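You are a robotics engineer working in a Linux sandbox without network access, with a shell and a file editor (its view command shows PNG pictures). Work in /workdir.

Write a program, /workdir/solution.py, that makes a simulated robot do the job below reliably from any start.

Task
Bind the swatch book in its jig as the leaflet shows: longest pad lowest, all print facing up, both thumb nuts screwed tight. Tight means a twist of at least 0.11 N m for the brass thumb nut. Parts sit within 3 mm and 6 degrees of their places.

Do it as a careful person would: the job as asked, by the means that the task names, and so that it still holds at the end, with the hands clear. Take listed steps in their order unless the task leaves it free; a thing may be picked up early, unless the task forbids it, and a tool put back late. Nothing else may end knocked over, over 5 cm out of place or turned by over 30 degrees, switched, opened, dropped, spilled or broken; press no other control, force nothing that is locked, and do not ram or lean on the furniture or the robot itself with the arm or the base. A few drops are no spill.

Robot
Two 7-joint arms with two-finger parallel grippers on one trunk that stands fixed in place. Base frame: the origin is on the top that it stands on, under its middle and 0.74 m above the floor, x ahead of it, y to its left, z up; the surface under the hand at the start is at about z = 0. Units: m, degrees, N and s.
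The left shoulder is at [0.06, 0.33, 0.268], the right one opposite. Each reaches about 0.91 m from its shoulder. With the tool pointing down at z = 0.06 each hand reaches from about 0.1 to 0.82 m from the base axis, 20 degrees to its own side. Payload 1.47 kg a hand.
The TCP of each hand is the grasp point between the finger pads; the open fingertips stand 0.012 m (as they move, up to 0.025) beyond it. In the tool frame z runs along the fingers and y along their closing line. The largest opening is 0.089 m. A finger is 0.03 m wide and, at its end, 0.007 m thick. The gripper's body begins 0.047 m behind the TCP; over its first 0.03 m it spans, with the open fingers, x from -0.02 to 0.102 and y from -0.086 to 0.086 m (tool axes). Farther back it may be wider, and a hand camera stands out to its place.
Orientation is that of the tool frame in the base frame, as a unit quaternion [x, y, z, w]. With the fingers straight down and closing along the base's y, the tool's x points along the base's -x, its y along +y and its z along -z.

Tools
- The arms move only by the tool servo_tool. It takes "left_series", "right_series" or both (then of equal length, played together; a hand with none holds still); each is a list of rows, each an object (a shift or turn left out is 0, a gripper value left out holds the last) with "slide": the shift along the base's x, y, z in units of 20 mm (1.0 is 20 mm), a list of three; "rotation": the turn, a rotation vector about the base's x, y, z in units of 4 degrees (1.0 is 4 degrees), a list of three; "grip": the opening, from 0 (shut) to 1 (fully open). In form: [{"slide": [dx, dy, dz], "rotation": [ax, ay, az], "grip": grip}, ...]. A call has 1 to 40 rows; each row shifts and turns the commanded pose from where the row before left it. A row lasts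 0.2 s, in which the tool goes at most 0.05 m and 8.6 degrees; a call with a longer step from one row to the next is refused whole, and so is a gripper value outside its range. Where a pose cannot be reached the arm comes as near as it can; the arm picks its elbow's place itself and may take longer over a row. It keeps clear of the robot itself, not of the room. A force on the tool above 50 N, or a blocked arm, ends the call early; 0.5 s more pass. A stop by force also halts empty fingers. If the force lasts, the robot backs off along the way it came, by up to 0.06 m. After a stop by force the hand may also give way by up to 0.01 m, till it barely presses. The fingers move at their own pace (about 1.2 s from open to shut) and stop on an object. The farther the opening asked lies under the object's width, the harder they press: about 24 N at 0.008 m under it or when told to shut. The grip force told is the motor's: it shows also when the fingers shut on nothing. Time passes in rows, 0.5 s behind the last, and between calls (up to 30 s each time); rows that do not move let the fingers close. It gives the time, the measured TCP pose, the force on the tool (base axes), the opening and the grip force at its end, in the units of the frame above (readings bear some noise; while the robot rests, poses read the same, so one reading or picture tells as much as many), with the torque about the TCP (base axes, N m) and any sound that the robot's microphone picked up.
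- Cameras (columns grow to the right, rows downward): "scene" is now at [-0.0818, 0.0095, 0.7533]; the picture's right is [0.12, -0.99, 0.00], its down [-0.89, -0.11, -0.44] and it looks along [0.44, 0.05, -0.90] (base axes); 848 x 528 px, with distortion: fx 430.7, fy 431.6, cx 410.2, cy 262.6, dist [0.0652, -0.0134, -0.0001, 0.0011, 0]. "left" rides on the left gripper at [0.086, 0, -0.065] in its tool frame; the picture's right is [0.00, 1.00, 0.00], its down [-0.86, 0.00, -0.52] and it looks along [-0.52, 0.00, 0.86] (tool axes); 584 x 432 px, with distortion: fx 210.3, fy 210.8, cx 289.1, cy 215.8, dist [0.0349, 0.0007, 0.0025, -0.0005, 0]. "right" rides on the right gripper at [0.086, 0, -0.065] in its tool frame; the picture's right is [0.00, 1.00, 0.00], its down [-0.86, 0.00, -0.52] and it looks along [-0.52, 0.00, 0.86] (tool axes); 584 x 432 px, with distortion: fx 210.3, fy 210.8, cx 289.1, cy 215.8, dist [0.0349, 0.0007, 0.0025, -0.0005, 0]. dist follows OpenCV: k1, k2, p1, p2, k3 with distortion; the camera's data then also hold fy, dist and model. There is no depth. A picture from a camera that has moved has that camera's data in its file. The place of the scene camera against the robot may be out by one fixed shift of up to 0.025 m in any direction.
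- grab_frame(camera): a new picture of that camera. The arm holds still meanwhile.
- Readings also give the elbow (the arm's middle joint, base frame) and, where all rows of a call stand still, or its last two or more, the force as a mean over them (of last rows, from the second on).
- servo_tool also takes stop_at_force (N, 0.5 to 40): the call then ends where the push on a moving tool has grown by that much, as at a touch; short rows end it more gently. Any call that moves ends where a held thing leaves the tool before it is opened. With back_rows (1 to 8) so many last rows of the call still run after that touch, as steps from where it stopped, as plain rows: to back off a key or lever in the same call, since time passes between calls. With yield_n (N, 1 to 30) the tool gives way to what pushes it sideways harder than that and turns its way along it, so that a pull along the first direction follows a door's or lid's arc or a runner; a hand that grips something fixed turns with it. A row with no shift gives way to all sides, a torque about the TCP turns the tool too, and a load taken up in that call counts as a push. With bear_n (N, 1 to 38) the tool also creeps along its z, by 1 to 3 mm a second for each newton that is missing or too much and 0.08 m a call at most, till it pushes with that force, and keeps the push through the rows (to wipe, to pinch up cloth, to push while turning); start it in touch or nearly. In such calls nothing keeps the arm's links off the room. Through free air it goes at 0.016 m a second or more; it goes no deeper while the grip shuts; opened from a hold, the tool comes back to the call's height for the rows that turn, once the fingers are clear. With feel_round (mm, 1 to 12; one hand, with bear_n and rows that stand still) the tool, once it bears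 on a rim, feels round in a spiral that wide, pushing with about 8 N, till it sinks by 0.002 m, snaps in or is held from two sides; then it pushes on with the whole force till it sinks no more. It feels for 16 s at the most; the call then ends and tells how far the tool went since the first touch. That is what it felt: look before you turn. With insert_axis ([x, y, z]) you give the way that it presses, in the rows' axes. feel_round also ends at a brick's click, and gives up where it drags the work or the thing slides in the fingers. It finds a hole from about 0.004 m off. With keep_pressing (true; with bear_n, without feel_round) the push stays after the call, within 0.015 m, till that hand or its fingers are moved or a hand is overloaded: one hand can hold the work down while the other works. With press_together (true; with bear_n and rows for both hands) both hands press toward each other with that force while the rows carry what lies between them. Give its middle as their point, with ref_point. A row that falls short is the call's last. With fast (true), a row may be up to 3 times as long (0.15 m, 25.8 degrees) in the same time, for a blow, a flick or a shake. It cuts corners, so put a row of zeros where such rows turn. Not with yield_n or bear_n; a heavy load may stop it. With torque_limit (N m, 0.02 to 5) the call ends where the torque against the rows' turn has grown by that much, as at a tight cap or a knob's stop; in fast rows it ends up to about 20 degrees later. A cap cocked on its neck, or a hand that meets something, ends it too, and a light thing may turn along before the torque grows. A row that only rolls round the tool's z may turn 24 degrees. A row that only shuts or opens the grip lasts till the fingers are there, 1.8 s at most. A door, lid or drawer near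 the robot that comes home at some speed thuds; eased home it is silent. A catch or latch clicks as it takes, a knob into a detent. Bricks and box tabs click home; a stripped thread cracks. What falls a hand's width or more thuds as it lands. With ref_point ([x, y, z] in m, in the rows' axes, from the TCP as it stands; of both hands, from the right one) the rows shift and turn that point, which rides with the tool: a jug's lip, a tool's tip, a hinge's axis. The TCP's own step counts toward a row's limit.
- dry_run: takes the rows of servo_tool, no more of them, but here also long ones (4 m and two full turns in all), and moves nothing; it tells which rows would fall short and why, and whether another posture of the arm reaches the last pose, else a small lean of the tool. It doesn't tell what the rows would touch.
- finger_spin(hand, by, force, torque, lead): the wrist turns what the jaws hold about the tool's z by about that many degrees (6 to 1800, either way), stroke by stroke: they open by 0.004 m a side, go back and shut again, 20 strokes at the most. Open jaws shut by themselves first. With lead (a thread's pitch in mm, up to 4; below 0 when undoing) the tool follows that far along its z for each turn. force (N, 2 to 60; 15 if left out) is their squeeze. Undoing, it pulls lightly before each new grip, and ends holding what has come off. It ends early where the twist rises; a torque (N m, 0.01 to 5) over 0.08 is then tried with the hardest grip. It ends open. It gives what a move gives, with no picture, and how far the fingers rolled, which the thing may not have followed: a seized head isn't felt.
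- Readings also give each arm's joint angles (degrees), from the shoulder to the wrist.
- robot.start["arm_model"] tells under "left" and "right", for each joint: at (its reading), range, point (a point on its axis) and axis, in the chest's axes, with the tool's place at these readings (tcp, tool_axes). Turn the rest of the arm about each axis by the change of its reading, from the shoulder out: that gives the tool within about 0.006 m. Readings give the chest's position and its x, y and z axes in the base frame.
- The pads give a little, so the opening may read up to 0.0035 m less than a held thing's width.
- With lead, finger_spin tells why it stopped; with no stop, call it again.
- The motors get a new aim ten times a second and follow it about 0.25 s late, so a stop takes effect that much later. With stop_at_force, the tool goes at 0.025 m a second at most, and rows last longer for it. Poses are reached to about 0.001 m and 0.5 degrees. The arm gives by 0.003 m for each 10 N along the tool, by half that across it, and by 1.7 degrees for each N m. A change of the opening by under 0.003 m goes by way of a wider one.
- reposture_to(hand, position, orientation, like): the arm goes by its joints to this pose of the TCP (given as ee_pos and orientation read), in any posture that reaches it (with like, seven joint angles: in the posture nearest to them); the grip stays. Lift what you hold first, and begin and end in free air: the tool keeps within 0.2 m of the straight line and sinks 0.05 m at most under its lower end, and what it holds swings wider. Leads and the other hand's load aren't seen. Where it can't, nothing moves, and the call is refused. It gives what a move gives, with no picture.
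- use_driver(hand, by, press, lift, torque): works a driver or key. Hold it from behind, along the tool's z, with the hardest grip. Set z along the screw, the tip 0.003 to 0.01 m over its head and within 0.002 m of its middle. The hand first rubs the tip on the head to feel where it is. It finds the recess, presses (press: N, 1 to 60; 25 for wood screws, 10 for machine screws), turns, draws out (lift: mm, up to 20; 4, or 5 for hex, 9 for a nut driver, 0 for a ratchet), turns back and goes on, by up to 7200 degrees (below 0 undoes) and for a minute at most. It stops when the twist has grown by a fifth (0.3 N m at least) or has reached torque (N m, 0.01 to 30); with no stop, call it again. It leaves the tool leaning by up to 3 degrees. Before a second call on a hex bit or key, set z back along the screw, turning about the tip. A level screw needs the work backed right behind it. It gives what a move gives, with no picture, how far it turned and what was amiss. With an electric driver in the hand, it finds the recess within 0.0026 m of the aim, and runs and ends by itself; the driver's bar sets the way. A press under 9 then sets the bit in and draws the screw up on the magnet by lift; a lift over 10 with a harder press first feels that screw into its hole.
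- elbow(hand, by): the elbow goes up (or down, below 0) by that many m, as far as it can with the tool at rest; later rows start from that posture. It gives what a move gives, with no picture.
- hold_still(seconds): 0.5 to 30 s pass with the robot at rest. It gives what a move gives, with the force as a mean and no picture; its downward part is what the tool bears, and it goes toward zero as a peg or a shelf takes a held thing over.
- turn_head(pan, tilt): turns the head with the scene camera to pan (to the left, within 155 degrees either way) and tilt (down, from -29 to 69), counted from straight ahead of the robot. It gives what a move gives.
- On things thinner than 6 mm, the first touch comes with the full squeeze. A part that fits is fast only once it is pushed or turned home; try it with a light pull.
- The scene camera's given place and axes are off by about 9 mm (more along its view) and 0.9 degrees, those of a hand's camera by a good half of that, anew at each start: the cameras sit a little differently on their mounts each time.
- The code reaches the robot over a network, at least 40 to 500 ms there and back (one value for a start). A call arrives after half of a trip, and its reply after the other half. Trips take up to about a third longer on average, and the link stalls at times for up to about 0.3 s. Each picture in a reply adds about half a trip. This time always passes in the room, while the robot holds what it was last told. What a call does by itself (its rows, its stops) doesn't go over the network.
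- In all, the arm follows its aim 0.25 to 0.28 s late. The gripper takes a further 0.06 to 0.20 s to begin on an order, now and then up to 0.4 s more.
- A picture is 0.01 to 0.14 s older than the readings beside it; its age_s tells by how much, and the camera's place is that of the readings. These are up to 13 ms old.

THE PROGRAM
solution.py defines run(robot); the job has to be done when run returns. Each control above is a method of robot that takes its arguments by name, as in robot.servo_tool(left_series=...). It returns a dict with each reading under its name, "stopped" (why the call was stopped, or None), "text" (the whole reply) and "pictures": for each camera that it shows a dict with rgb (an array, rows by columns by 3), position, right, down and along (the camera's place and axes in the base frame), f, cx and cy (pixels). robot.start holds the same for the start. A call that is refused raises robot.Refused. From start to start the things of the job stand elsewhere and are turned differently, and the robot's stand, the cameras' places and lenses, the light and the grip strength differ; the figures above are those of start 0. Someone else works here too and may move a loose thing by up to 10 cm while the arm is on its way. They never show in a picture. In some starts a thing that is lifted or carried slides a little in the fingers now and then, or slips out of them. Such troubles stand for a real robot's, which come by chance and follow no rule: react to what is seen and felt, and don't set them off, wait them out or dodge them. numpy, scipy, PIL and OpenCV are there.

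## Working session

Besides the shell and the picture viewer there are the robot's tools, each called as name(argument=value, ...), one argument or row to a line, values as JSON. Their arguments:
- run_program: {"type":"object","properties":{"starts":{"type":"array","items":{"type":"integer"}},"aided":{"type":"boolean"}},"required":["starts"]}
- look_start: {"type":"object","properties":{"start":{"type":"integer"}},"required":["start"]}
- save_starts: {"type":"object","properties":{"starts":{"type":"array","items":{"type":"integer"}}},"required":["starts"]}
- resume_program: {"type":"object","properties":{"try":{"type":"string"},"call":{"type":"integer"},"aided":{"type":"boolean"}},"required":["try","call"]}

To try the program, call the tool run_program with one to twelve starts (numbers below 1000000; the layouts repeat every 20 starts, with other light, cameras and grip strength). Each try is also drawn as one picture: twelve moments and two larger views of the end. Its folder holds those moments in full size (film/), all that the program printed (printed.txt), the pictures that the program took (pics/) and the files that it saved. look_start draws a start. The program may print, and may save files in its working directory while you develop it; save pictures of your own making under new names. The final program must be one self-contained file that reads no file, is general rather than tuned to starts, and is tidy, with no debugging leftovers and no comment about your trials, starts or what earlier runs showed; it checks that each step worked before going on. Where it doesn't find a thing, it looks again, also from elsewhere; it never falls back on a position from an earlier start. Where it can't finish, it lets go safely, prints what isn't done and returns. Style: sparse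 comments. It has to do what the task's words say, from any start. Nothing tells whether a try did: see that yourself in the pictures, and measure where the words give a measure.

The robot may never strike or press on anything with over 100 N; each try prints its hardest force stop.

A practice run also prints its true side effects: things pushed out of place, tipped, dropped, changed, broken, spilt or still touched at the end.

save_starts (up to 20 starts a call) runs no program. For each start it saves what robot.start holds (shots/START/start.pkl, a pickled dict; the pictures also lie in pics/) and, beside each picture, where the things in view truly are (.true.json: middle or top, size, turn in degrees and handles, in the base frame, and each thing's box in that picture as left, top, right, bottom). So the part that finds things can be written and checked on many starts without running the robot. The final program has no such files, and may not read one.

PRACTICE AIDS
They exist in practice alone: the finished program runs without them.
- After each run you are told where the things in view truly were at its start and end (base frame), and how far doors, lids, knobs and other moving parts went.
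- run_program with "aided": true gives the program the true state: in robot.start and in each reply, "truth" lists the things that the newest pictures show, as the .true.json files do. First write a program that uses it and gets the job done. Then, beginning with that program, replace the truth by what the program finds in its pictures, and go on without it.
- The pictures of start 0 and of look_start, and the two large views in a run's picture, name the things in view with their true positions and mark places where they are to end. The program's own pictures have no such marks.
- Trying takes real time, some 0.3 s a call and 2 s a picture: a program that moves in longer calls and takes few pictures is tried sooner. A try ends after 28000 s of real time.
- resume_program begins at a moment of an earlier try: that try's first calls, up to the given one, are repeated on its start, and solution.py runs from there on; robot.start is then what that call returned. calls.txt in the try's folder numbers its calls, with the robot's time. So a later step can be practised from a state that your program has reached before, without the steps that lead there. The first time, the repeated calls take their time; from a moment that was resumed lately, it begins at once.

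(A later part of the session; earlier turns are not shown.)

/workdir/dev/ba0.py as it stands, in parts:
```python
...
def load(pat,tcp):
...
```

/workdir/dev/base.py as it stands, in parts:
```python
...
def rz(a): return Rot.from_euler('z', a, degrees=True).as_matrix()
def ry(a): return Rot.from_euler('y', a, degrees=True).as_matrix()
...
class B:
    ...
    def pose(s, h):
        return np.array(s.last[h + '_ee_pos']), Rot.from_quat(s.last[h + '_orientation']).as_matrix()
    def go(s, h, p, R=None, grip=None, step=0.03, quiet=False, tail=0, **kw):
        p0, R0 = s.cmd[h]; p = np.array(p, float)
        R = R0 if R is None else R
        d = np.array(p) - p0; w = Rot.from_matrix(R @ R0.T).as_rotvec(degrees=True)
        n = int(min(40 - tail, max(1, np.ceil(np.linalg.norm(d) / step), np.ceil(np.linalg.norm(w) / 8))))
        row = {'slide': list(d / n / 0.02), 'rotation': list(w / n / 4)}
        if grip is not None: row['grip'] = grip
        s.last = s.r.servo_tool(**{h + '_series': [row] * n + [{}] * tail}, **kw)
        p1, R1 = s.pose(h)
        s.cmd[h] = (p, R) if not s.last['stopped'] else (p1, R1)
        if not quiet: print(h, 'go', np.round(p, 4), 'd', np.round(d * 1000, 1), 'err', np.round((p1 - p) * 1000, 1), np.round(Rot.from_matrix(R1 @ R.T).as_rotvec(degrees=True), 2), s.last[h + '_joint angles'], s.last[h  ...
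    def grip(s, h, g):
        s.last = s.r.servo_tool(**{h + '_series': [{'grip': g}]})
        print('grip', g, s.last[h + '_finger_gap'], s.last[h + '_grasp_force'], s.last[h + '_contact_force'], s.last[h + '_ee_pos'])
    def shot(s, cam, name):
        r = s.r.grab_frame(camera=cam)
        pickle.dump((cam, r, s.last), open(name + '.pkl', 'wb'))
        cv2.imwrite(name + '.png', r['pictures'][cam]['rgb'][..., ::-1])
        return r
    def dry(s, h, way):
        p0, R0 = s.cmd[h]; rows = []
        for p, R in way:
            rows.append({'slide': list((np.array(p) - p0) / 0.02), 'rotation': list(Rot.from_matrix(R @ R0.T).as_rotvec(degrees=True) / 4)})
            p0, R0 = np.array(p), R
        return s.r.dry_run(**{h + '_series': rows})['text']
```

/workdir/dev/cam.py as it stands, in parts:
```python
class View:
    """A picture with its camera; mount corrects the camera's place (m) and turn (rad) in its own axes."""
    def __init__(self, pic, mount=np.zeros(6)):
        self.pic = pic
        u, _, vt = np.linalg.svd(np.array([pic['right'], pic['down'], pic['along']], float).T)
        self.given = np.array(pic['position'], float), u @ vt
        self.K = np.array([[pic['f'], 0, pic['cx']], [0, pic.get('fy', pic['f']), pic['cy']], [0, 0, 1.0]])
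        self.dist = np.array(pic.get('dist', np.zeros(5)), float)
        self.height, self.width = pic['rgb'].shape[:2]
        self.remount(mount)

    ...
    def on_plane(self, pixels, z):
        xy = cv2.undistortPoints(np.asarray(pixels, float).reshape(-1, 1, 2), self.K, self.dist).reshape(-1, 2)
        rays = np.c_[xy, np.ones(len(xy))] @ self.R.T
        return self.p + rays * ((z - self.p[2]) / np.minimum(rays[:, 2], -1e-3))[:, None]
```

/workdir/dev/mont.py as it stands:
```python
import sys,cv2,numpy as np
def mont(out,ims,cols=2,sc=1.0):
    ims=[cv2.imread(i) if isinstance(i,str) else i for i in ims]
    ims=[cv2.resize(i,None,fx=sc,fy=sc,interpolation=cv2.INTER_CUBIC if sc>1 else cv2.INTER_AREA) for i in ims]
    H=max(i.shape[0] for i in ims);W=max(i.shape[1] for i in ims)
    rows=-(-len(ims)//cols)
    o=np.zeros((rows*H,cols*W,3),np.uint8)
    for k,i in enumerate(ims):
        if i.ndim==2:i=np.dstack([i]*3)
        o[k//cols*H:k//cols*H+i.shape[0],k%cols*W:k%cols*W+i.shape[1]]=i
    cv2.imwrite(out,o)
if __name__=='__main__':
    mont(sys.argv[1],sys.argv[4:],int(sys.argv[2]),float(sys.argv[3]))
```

```bash
cd /workdir; python3 - <<'EOF'
import pickle,numpy as np,cv2
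from scipy.spatial.transform import Rotation as Rot
exec(open('dev/cam.py').read())
np.set_printoptions(suppress=True,linewidth=200,precision=3)
def V(s): return View(pickle.load(open(f'shots/{s}/start.pkl','rb'))['pictures']['scene'])
print('8 wall',V(8).on_plane([[135,107],[55,282]],-0.74),'table',V(8).on_plane([[178,98],[652,98],[803,453]],0))
print('14 wall',V(14).on_plane([[62,762-528],[45,1000-528]],-0.74),'table',V(14).on_plane([[147,730-528],[503,617-528],[677,792-528]],0))
print('12 wall',V(12).on_plane([[205,135],[140,270]],-0.74),'table',V(12).on_plane([[243,135],[622,139]],0))
EOF
cat dev/base.py > solution.py; cat >> solution.py <<'EOF'
CASES = [(0,'pink',.159,-.243,-71,.109),(1,'green',.192,.298,-99,.166),(1,'pink',.206,-.299,-100,.109),(3,'green',.196,.31,-93,.166),(4,'green',.206,.367,-118,.166),(5,'green',.198,.334,-78,.166),(7,'pink',.187,-.264,-107,.109),(17,'pink',.196,-.287,-97,.109),(18,'green',.189,.29,-86,.166),(18,'pink',.164,-.355,-88,.109)]
def tool(psi, lean=0): return rz(psi) @ np.diag([1., -1, -1]) @ ry(lean)
def post(b, h, p, psi, j3=0):
    s = 1 if h == 'left' else -1
    az = np.degrees(np.arctan2(p[1] - s * .33, p[0] - .06))
    like = [-s * az, 0, j3, 130, 0, 50, s * ((psi - az + 180) % 360 - 180)]
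    b.last = b.r.reposture_to(hand=h, position=list(p), orientation=list(Rot.from_matrix(tool(psi)).as_quat()), like=[float(v) for v in like])
    b.cmd[h] = b.pose(h)
    print('post', h, p, psi, np.round(like), b.last[h + '_joint angles'], b.last[h + '_elbow'], b.last['time_s'], b.last['stopped'])
def code(t):
    if t.startswith('every'): return 'OK  '
    rows = t.split('row ', 1)[1].split(' (')[0]
    return ('P' if 'another posture' in t else '-') + ('b' if 'body' in t else 'o' if 'other arm' in t else 's' if 'stretched' in t else 'j') + rows[0] + ' '
def run(robot):
    b = B(robot)
    for h in ('left', 'right'): b.grip(h, 0.8)
    for h, o, s in (('right', 'left', -1), ('left', 'right', 1)):
        post(b, o, [0.10, -s * 0.63, 0.30], -s * 90 + s * 8)
        b.shot('scene', 'park' + o)
        for flip in (0, 180):
            post(b, h, [0.36, 0.0, 0.14], 90 - flip)
            for st, n, x, y, a, L in CASES:
                for lean in (0, 25):
                    out = ''
                    for off in (-1, -.5, 0, .5, 1):
                        psi = a + 180 - flip
                        d = rz(a + 180)[:, 0] * off * (L / 2 - .015)
                        p = np.array([x, y, 0.032]) + d
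                        R = tool(psi, lean)
                        out += code(b.dry(h, [([p[0] + .1, p[1], .09], R), ([p[0], p[1], .06], R), (p, R)]))
                    print(h, 'flip', flip, st, n, 'lean', lean, out)
        post(b, h, [0.36, s * 0.3, 0.25], 90 * s)
        if h == 'right':
            for i in range(8):
                b.last = robot.servo_tool(right_series=[{'slide': [0.01, 0, 0]}])
                print(b.last['right_ee_pos'], robot.grab_frame(camera='right')['pictures']['right']['position'])
EOF
```

```text
8 wall [[ 1.622  1.452 -0.74 ]
 [ 0.609  1.452 -0.74 ]] table [[ 0.818  0.632  0.   ]
 [ 0.813 -0.657  0.   ]
 [-0.047 -0.658  0.   ]]
14 wall [[ 1.598  1.194 -0.74 ]
 [ 0.432  1.282 -0.74 ]] table [[ 0.777  0.375  0.   ]
 [ 0.718 -0.849  0.   ]
 [-0.086 -0.831  0.   ]]
12 wall [[ 1.628  1.423 -0.74 ]
 [ 0.621  1.43  -0.74 ]] table [[ 0.791  0.595  0.   ]
 [ 0.797 -0.684  0.   ]]
```

run_program(
  starts=[0],
)

```text
start 0: the program ran to its end; ended at 170 s after 428 calls; force stops 0; side effects: none; picture: runs/005_start0/film.png
truly, at the start (base frame, m): purple card pad middle [0.244, -0.213, 0.014], turned -71.0 degrees; blue card pad middle [0.421, 0.391, 0.014], turned -99.0 degrees; green card pad middle [0.244, 0.421, 0.014], turned -99.0 degrees; yellow card pad middle [0.329, -0.184, 0.014], turned -71.0 degrees; orange card pad middle [0.332, 0.406, 0.014], turned -99.0 degrees; pink card pad middle [0.159, -0.243, 0.014], turned -71.0 degrees; front cover middle [0.428, 0.129, 0.014], turned -90.0 degrees; brass thumb nut middle [0.304, 0.303, 0.007], turned -125.0 degrees; brass thumb nut middle [0.464, -0.026, 0.007], turned -40.0 degrees; card rest middle [0.332, 0.406, 0.006], turned -99.0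 degrees; leaflet middle [0.663, 0.054, 0.133], turned -87.0 degrees; cover board carton middle [0.7, 0.51, 0.045], turned -88.0 degrees; cover rest middle [0.428, 0.129, 0.006], turned -90.0 degrees; back cover middle [0.31, 0.07, 0.028], turned -90.0 degrees
truly, at the end (base frame, m): purple card pad middle [0.244, -0.213, 0.014], turned -71.0 degrees; blue card pad middle [0.421, 0.391, 0.014], turned -99.0 degrees; green card pad middle [0.244, 0.421, 0.014], turned -99.0 degrees; yellow card pad middle [0.329, -0.184, 0.014], turned -71.0 degrees; orange card pad middle [0.332, 0.406, 0.014], turned -99.0 degrees; pink card pad middle [0.159, -0.243, 0.014], turned -71.0 degrees; front cover middle [0.428, 0.129, 0.014], turned -90.0 degrees; brass thumb nut middle [0.304, 0.303, 0.007], turned -125.0 degrees; brass thumb nut middle [0.464, -0.026, 0.007], turned -40.0 degrees; card rest middle [0.332, 0.406, 0.006], turned -99.0 degrees; cover rest middle [0.428, 0.129, 0.006], turned -90.0 degrees; back cover middle [0.31, 0.07, 0.028], turned -90.0 degrees; leaflet middle [0.663, 0.054, 0.133], turned -87.0 degrees; cover board carton middle [0.7, 0.51, 0.045], turned -88.0 degrees
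 -0.] [-80.1, -35.0, -1.9, 136.4, -1.0, 78.5, 0.5] [0.0358, -0.2098, 0.5348] 94.0 None
post left [0.36, 0.0, 0.14] 90 [ 48.   0.   0. 130.   0.  50. 138.] [38.3, 2.3, 9.4, 129.9, -0.3, 47.8, 137.8] [0.1042, 0.2891, 0.5571] 98.3 None
left flip 0 0 pink lean 0 -o2 -o2 -o2 -o2 -o2 
left flip 0 0 pink lean 25 -j1 -j1 -o2 -o2 -o2 
left flip 0 1 green lean 0 Pj2 -j2 -j2 -j2 -j2 
left flip 0 1 green lean 25 OK  OK  -b2 -b2 -j2 
left flip 0 1 pink lean 0 -o2 -o2 -o2 -o2 -o2 
left flip 0 1 pink lean 25 -s1 -s1 -s1 -s1 -s1 
left flip 0 3 green lean 0 Pj2 -j2 -j2 -j2 -j2 
left flip 0 3 green lean 25 OK  OK  -b2 -b2 -j2 
left flip 0 4 green lean 0 -j2 -j2 Pj2 OK  OK  
left flip 0 4 green lean 25 -j2 -j2 -j2 Pj2 Pb2 
left flip 0 5 green lean 0 Pj2 -j2 -j2 -j2 -j2 
left flip 0 5 green lean 25 OK  OK  -b3 -b2 -j2 
left flip 0 7 pink lean 0 -o2 -o2 -o2 -o2 -o2 
left flip 0 7 pink lean 25 -s1 -o1 -o1 -o1 -o2 
left flip 0 17 pink lean 0 -o2 -o2 -o2 -o2 -o2 
left flip 0 17 pink lean 25 -s1 -s1 -s1 -s1 -s1 
left flip 0 18 green lean 0 Pj3 Pj2 -j2 -j2 -j2 
left flip 0 18 green lean 25 OK  OK  OK  -b2 -b2 
left flip 0 18 pink lean 0 -s1 -o1 -o1 -o2 -o2 
left flip 0 18 pink lean 25 -s1 -s1 -s1 -s1 -s1 
post left [0.36, 0.0, 0.14] -90 [ 48.   0.   0. 130.   0.  50. -42.] [32.9, 2.3, 14.8, 129.9, -0.6, 47.9, -41.8] [0.1056, 0.286, 0.5557] 134.8 None
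left flip 180 0 pink lean 0 -o2 -o2 -o2 -o2 -o2 
left flip 180 0 pink lean 25 -o2 -b2 OK  OK  OK  
left flip 180 1 green lean 0 Pj2 -j2 -j2 -j2 -j2 
left flip 180 1 green lean 25 -j2 -j2 -b2 -b2 OK  
left flip 180 1 pink lean 0 -o2 -o2 -o2 -o2 -o2 
left flip 180 1 pink lean 25 -b2 -b3 OK  OK  OK  
left flip 180 3 green lean 0 Pj2 -j2 -j2 -j2 -j2 
left flip 180 3 green lean 25 -b2 -j2 -b2 -b2 OK  
left flip 180 4 green lean 0 -j2 -j2 Pj2 OK  OK  
left flip 180 4 green lean 25 -j2 Pb3 OK  OK  OK  
left flip 180 5 green lean 0 Pj2 -j2 -j2 -j2 -j2 
left flip 180 5 green lean 25 Pj2 -b2 -j2 -b2 OK  
left flip 180 7 pink lean 0 -o2 -o2 -o2 -o2 -o2 
left flip 180 7 pink lean 25 -b2 OK  OK  OK  OK  
left flip 180 17 pink lean 0 -o2 -o2 -o2 -o2 -o2 
left flip 180 17 pink lean 25 -b2 -b3 OK  OK  OK  
left flip 180 18 green lean 0 OK  Pj2 -j2 -j2 -j2 
left flip 180 18 green lean 25 Pb2 -j2 -b2 -b2 -b2 
left flip 180 18 pink lean 0 -s1 -s1 -o2 -o2 -o2 
left flip 180 18 pink lean 25 -o2 -o2 -o2 -o2 -o2 
post left [0.36, 0.3, 0.25] 90 [  6.   0.   0. 130.   0.  50.  96.] [4.6, -34.7, 0.9, 144.3, 0.5, 70.2, 95.1] [-0.0628, 0.3362, 0.5388] 169.9 None
```

```bash
cd /workdir; head -58 runs/005_start0/printed.txt | cut -c1-150; python3 dev/mont.py v/a.png 2 1 runs/005_start0/parkleft.png runs/005_start0/parkright.png
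```

```text
grip 0.8 0.0707 0.0 [0.2, 0.9, -0.1] [0.4403, 0.4312, 0.2405]
grip 0.8 0.0707 0.0 [-0.1, 0.8, -0.5] [0.4627, -0.0119, 0.3471]
post left [0.1, 0.63, 0.3] 82 [-82.   0.   0. 130.   0.  50.  -0.] [-79.8, -35.1, -2.2, 136.4, -1.0, 78.5, 0.7] [0.037, 0.2065, 0.5365] 6.9 None
post right [0.36, 0.0, 0.14] 90 [ 48.   0.   0. 130.   0.  50. -42.] [34.9, 2.3, 12.9, 129.7, -0.6, 48.2, -41.7] [0.1043, -0.2847, 0.5592] 10.3 None
right flip 0 0 pink lean 0 -j2 -j2 -j2 Pj2 Pj2 
right flip 0 0 pink lean 25 -j2 -j2 -j2 -j2 Pj2 
right flip 0 1 green lean 0 -o2 -o2 -o2 -o2 -s1 
right flip 0 1 green lean 25 OK  OK  -b2 -o2 -o2 
right flip 0 1 pink lean 0 -j2 -j2 -j2 Pj2 Pj3 
right flip 0 1 pink lean 25 -b2 -j2 -j2 -b2 Pj2 
right flip 0 3 green lean 0 -o2 -o2 -o2 -o2 -s1 
right flip 0 3 green lean 25 OK  OK  -b2 -o2 -o2 
right flip 0 4 green lean 0 -o2 -o2 -s1 -s1 -s1 
right flip 0 4 green lean 25 -o2 -o2 -o2 -o2 -o2 
right flip 0 5 green lean 0 -o2 -o2 -o2 -s1 -s1 
right flip 0 5 green lean 25 OK  OK  -b3 -o2 -o2 
right flip 0 7 pink lean 0 -j2 Pj2 Pj2 Pj2 OK  
right flip 0 7 pink lean 25 -j2 -j2 -j2 -b2 -b2 
right flip 0 17 pink lean 0 -j2 -j2 -j2 Pj2 Pj2 
right flip 0 17 pink lean 25 -b2 -j2 -j2 -j2 Pb2 
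right flip 0 18 green lean 0 -o2 -o2 -o2 -o2 -o2 
right flip 0 18 green lean 25 OK  OK  OK  -b2 -o2 
right flip 0 18 pink lean 0 -j2 -j2 -j2 -j2 -j2 
right flip 0 18 pink lean 25 Pb2 -b2 -b2 -b2 -b2 
post right [0.36, 0.0, 0.14] -90 [ 48.   0.   0. 130.   0.  50. 138.] [37.0, 2.3, 10.8, 129.8, -0.5, 48.0, 138.1] [0.1034, -0.2824, 0.5591] 46.2 None
right flip 180 0 pink lean 0 -j2 -j2 -j2 Pj2 Pj2 
right flip 180 0 pink lean 25 -b2 -b2 OK  OK  OK  
right flip 180 1 green lean 0 -o2 -o2 -o2 -o2 -s1 
right flip 180 1 green lean 25 -o2 -s1 -s1 -s1 -s1 
right flip 180 1 pink lean 0 -j2 -j2 -j2 Pj2 Pj3 
right flip 180 1 pink lean 25 -b2 -b3 OK  OK  OK  
right flip 180 3 green lean 0 -o2 -o2 -o2 -o2 -s1 
right flip 180 3 green lean 25 -o2 -s1 -s1 -s1 -s1 
right flip 180 4 green lean 0 -o1 -o1 -j1 -j1 -j1 
right flip 180 4 green lean 25 -j1 -j1 -j1 -j1 -s1 
right flip 180 5 green lean 0 -o2 -o2 -o2 -s1 -s1 
right flip 180 5 green lean 25 -s1 -s1 -s1 -s1 -s1 
right flip 180 7 pink lean 0 -j2 -j2 Pj2 Pj2 Pj2 
right flip 180 7 pink lean 25 -b2 OK  OK  OK  OK  
right flip 180 17 pink lean 0 -j2 -j2 -j2 Pj2 Pj2 
right flip 180 17 pink lean 25 -b2 -b3 OK  OK  OK  
right flip 180 18 green lean 0 -o2 -o2 -o2 -o2 -o2 
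right flip 180 18 green lean 25 -o2 -s1 -s1 -s1 -s1 
right flip 180 18 pink lean 0 -j2 -j2 -j2 -j2 -j2 
right flip 180 18 pink lean 25 -j2 -b2 -b2 -b2 -b2 
post right [0.36, -0.3, 0.25] -90 [  6.   0.   0. 130.   0.  50.  96.] [4.6, -34.7, 0.8, 144.4, 0.7, 70.2, 95.2] [-0.0649, -0.3408, 0.5355] 79.4 None
[0.3598, -0.3002, 0.25] [ 0.3593 -0.3871  0.3147]
[0.3611, -0.3002, 0.2499] [ 0.3603 -0.3871  0.3146]
[0.3611, -0.3002, 0.25] [ 0.3602 -0.3871  0.3146]
[0.3611, -0.3002, 0.25] [ 0.3602 -0.3871  0.3146]
[0.3611, -0.3002, 0.25] [ 0.3602 -0.3871  0.3146]
[0.3611, -0.3002, 0.25] [ 0.3602 -0.3871  0.3146]
[0.3611, -0.3002, 0.25] [ 0.3602 -0.3871  0.3146]
[0.3621, -0.3001, 0.2498] [ 0.3613 -0.3869  0.3146]
post right [0.1, -0.63, 0.3] -82 [-82.   0.   0. 130.   0.  50.  -0.] [-80.1, -35.0, -1.9, 136.4, -1.0, 78.5, 0.5] [0.0358, -0.2098, 0.5348] 94.0 None
post left [0.36, 0.0, 0.14] 90 [ 48.   0.   0. 130.   0.  50. 138.] [38.3, 2.3, 9.4, 129.9, -0.3, 47.8, 137.8] [0.1042, 0.2891, 0.5571] 98.3 None
left flip 0 0 pink lean 0 -o2 -o2 -o2 -o2 -o2 
left flip 0 0 pink lean 25 -j1 -j1 -o2 -o2 -o2 
```

View /workdir/v/a.png

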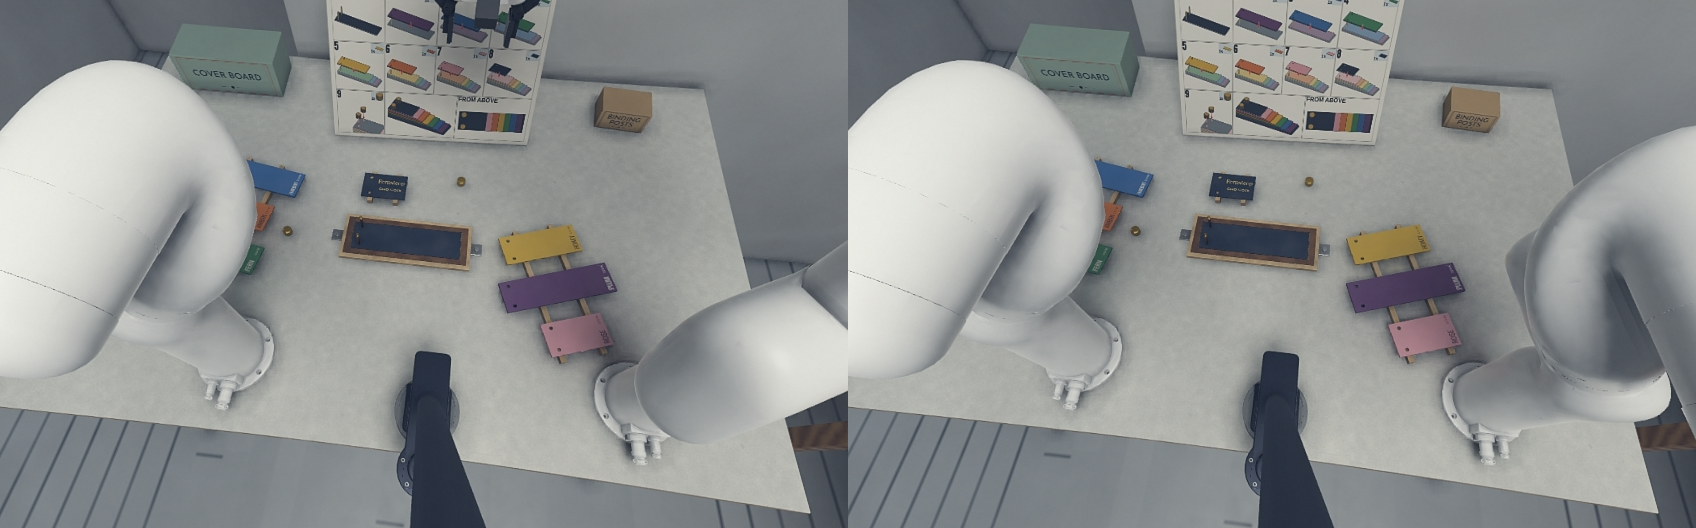

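```bash
cd /workdir; python3 - <<'EOF'
import glob,cv2,numpy as np,json
fs=sorted(glob.glob('runs/005_start0/pics/*_right.png'))[-8:]
a=cv2.imread(fs[0],0)[20:220,200:400].astype(np.float32)
for f in fs:
    b=cv2.imread(f,0)[20:220,200:400].astype(np.float32)
    w=np.eye(2,3,dtype=np.float32);cv2.findTransformECC(a,b,w,cv2.MOTION_TRANSLATION,(3,100,1e-6))
    print(f[-14:],np.round(w[:,2]*0.33/210*1000,2),json.load(open(f[:-3]+'json'))['position'])
EOF
sed -n '/^def tool/,/^def run/p' solution.py | head -n -1 >> dev/base.py
cat dev/base.py > solution.py; cat >> solution.py <<'EOF'
def run(robot):
    b = B(robot)
    for h in ('left', 'right'): b.grip(h, 0.77)
    post(b, 'left', [0.20, 0.72, 0.30], 70)
    h = 'right'
    x, y, a, L = .164, -.355, -88, .109
    for flip, sg in ((0, -1), (180, 1)):
        post(b, h, [0.36, -0.33, 0.14], 90 - flip)
        for roll in (0, 8):
            for lean in (25, 35, 45, 55, 65):
                out = ''
                for off in (0, .01, .02, .03, .04, .048):
                    R = ry(roll) @ tool(a + 180 - flip, lean)
                    tip = np.array([x, y, 0.007]) + rz(a + 180)[:, 0] * off * sg
                    p = tip - R @ [-0.015, 0, 0.0217]
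                    out += code(b.dry(h, [([p[0] + .1, p[1], .09], R), (p + [0, 0, .03], R), (p, R)]))
                print(h, 'flip', flip, 'roll', roll, 'lean', lean, out)
    post(b, h, [0.36, -0.1, 0.2], 180)
    b.grip(h, 0.65)
    post(b, 'left', [0.345, 0.06, 0.17], 90)
    b.shot('left', 'side0')
    b.go('left', [0.35, 0.02, 0.2], tool(90, -25))
    b.shot('left', 'side1')
    post(b, 'left', [0.20, 0.72, 0.30], 70)
    b.grip(h, 0)
    R = tool(180, 40)
    b.go(h, [0.30, -0.355, 0.12], R)
    tip = np.array([x + 0.005, y, 0.03]); p = tip - R @ [-0.015, 0, 0.0245]
    print(b.dry(h, [(p, R), (p - [0, 0, 0.015], R)]))
    b.go(h, p, R)
    b.shot(h, 'drag0')
    b.go(h, p - [0, 0, 0.02], R, step=0.002, stop_at_force=3)
    b.last = robot.servo_tool(right_series=[{'slide': [0.2, 0, 0]}] * 12, bear_n=3)
    print(b.last['text']); b.cmd[h] = b.pose(h)
    b.go(h, b.cmd[h][0] + [0, 0, 0.05])
    b.shot(h, 'drag1')
EOF
```

```text
/223_right.png [0. 0.] [0.3593, -0.3871, 0.3147]
/225_right.png [ 1.1  -0.11] [0.3603, -0.3871, 0.3146]
/228_right.png [ 1.04 -0.13] [0.3602, -0.3871, 0.3146]
/230_right.png [ 1.04 -0.12] [0.3602, -0.3871, 0.3146]
/232_right.png [ 1.04 -0.1 ] [0.3602, -0.3871, 0.3146]
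/234_right.png [ 1.05 -0.1 ] [0.3602, -0.3871, 0.3146]
/237_right.png [ 1.07 -0.13] [0.3602, -0.3871, 0.3146]
/239_right.png [ 2.15 -0.22] [0.3613, -0.3869, 0.3146]
```

run_program(
  starts=[18],
)

```text
start 18: the program ran to its end; ended at 68 s after 141 calls; force stops 0; side effects: none; picture: runs/006_start18/film.png
truly, at the start (base frame, m): purple card pad middle [0.254, -0.351, 0.014], turned -88.0 degrees; blue card pad middle [0.369, 0.304, 0.014], turned -86.0 degrees; green card pad middle [0.189, 0.29, 0.014], turned -86.0 degrees; yellow card pad middle [0.344, -0.348, 0.014], turned -88.0 degrees; orange card pad middle [0.279, 0.297, 0.014], turned -86.0 degrees; pink card pad middle [0.164, -0.355, 0.014], turned -88.0 degrees; front cover middle [0.437, -0.044, 0.014], turned -58.0 degrees; brass thumb nut middle [0.189, -0.051, 0.007], turned 110.0 degrees; brass thumb nut middle [0.55, 0.178, 0.007], turned 166.0 degrees; card rest middle [0.279, 0.297, 0.006], turned -86.0 degrees; cover rest middle [0.437, -0.044, 0.006], turned -58.0 degrees; back cover middle [0.31, -0.03, 0.028], turned -90.0 degrees; leaflet middle [0.647, -0.12, 0.133], turned -93.0 degrees; cover board carton middle [0.7, 0.41, 0.045], turned -88.0 degrees
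truly, at the end (base frame, m): purple card pad middle [0.269, -0.351, 0.014], turned -88.0 degrees; blue card pad middle [0.369, 0.304, 0.014], turned -86.0 degrees; green card pad middle [0.189, 0.29, 0.014], turned -86.0 degrees; yellow card pad middle [0.344, -0.348, 0.014], turned -88.0 degrees; orange card pad middle [0.279, 0.297, 0.014], turned -86.0 degrees; pink card pad middle [0.21, -0.354, 0.014], turned -88.0 degrees; front cover middle [0.437, -0.044, 0.014], turned -58.0 degrees; brass thumb nut middle [0.189, -0.051, 0.007], turned 110.0 degrees; brass thumb nut middle [0.55, 0.178, 0.007], turned 166.0 degrees; card rest middle [0.254, -0.352, 0.006], turned -88.0 degrees; back cover middle [0.31, -0.03, 0.028], turned -90.0 degrees; cover rest middle [0.437, -0.044, 0.006], turned -58.0 degrees
 8 lean 55 -b2 -b2 -b2 -b2 -b2 -b2 
right flip 180 roll 8 lean 65 -b2 -b2 -b2 -b2 -b2 -b2 
post right [0.36, -0.1, 0.2] 180 [  37.    0.    0.  130.    0.   50. -143.] [40.1, -15.9, -2.6, 138.2, -0.7, 57.6, -141.7] [0.0383, -0.3494, 0.5635] 43.3 None
grip 0.65 0.0581 0.1 [0.6, -0.2, 0.0] [0.3597, -0.1001, 0.2]
post left [0.345, 0.06, 0.17] 90 [ 43.   0.   0. 130.   0.  50. 133.] [38.8, -10.5, 4.6, 138.4, 0.8, 52.1, 133.0] [0.0549, 0.3278, 0.5657] 48.1 None
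left go [0.35 0.02 0.2 ] d [  5.5 -40.   30.8] err [ 1.   0.2 -0.6] [-0.32  0.32 -0.07] [46.8, -16.2, -6.7, 144.5, 28.7, 38.6, 109.5] [-0.1, 0.1, 0.2] 
post left [0.2, 0.72, 0.3] 70 [-70.   0.   0. 130.   0.  50.  -0.] [-68.0, -12.7, -2.1, 118.5, -0.3, 74.1, 0.1] [0.0529, 0.3179, 0.5653] 53.6 None
grip 0 0.0002 21.8 [0.2, 0.9, 0.6] [0.3598, -0.1001, 0.1999]
right go [ 0.3   -0.355  0.12 ] d [ -59.6 -254.6  -80. ] err [ 0.9  0.8 -1. ] [ 0.37 -0.01  0.35] [91.2, -9.2, -94.0, 137.3, -8.8, 82.6, -175.6] [0.3, 0.1, -0.7] 
every row is in reach
right go [ 0.1733 -0.355   0.0584] d [-126.7    0.   -61.6] err [0.4 0.4 1.5] [ 0.26 -0.12  0.39] [58.6, -31.3, -71.2, 163.4, -29.1, 75.4, -159.2] [-0.1, 0.0, -0.5] 
right go [ 0.1733 -0.355   0.0384] d [  0.   0. -20.] err [-0.5  0.2  6.2] [ 0.26 -0.01  0.39] [62.8, -27.3, -76.1, 163.8, -29.0, 70.8, -160.5] [0.1, 0.0, 1.0] stopped in row 9 (right hand): the force on the tool changed by as much as was asked; the commanded pose now lies on the row's line, as far along as the tool got
time_s: 66.1
left_ee_pos: [0.1995, 0.7198, 0.3005]
left_orientation: [0.819, 0.574, 0.002, 0.0]
left_contact_force: [-0.3, 0.5, 0.1]
left_torque: [0.04, -0.03, 0.03]
left_finger_gap: 0.0686
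left_grasp_force: 0.1
left_joint angles: [-68.0, -12.7, -2.1, 118.5, -0.4, 74.1, 0.0]
left_elbow: [0.0527, 0.3176, 0.5622]
right_ee_pos: [0.2196, -0.3544, 0.0447]
right_orientation: [-0.004, 0.939, 0.001, -0.345]
right_contact_force: [-2.6, 1.7, 10.0]
right_torque: [0.05, 0.11, -0.01]
right_finger_gap: 0.0002
right_grasp_force: 21.9
right_joint angles: [82.4, -20.5, -91.1, 155.1, -22.5, 69.2, -164.8]
right_elbow: [0.0976, -0.4416, 0.5415]
right joints allow a turn about the tool's z of: [350.0, -50.0]
chest position: [-0.0001, 0.0001, 0.268]
chest axes: [[1.0, 0.0, 0.0001], [0.0, 1.0, -0.0001], [-0.0001, 0.0001, 1.0]]
head pan, tilt: [-10.1, 63.8]
right go [ 0.2196 -0.3544  0.0947] d [ 0.  0. 50.] err [-0.1 -1.6 -3.5] [-0.33 -0.58 -0.24] [65.9, -30.5, -72.7, 153.8, -24.9, 81.5, -159.6] [-0.4, -0.8, 0.2]
```

```bash
cd /workdir/runs/006_start18; grep 'flip' printed.txt; python3 ../../dev/mont.py ../../v/a.png 2 1.2 side0.png side1.png drag0.png drag1.png
```

```text
right flip 0 roll 0 lean 25 -b2 -b2 -b2 -b2 -b2 OK  
right flip 0 roll 0 lean 35 -b2 -b2 -b2 -b2 Pb2 OK  
right flip 0 roll 0 lean 45 -b2 -b2 -b2 -b2 OK  OK  
right flip 0 roll 0 lean 55 -b2 -b2 -b2 -b2 OK  OK  
right flip 0 roll 0 lean 65 -b2 -b2 -b2 -b3 OK  OK  
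right flip 0 roll 8 lean 25 -b2 -b2 -b2 -b2 -b2 OK  
right flip 0 roll 8 lean 35 -b2 -b2 -b2 -b2 -b3 OK  
right flip 0 roll 8 lean 45 -b2 -b2 -b2 -b2 OK  OK  
right flip 0 roll 8 lean 55 -b2 -b2 -b2 -b3 OK  OK  
right flip 0 roll 8 lean 65 -b2 -b2 -b2 OK  OK  OK  
right flip 180 roll 0 lean 25 -b2 -b2 -b2 -b2 -b2 -b2 
right flip 180 roll 0 lean 35 -b2 -b2 -b2 -b2 -b2 -b2 
right flip 180 roll 0 lean 45 -b2 -b2 -b2 -b2 -b2 -b2 
right flip 180 roll 0 lean 55 -b2 -b2 -b2 -b2 -b2 -b2 
right flip 180 roll 0 lean 65 -b2 -b2 -b2 -b2 -b2 -b2 
right flip 180 roll 8 lean 25 -b2 -b2 -b2 -b2 -b2 -b2 
right flip 180 roll 8 lean 35 -b2 -b2 -b2 -b2 -b2 -b2 
right flip 180 roll 8 lean 45 -b2 -b2 -b2 -b2 -b2 -b2 
right flip 180 roll 8 lean 55 -b2 -b2 -b2 -b2 -b2 -b2 
right flip 180 roll 8 lean 65 -b2 -b2 -b2 -b2 -b2 -b2 
```

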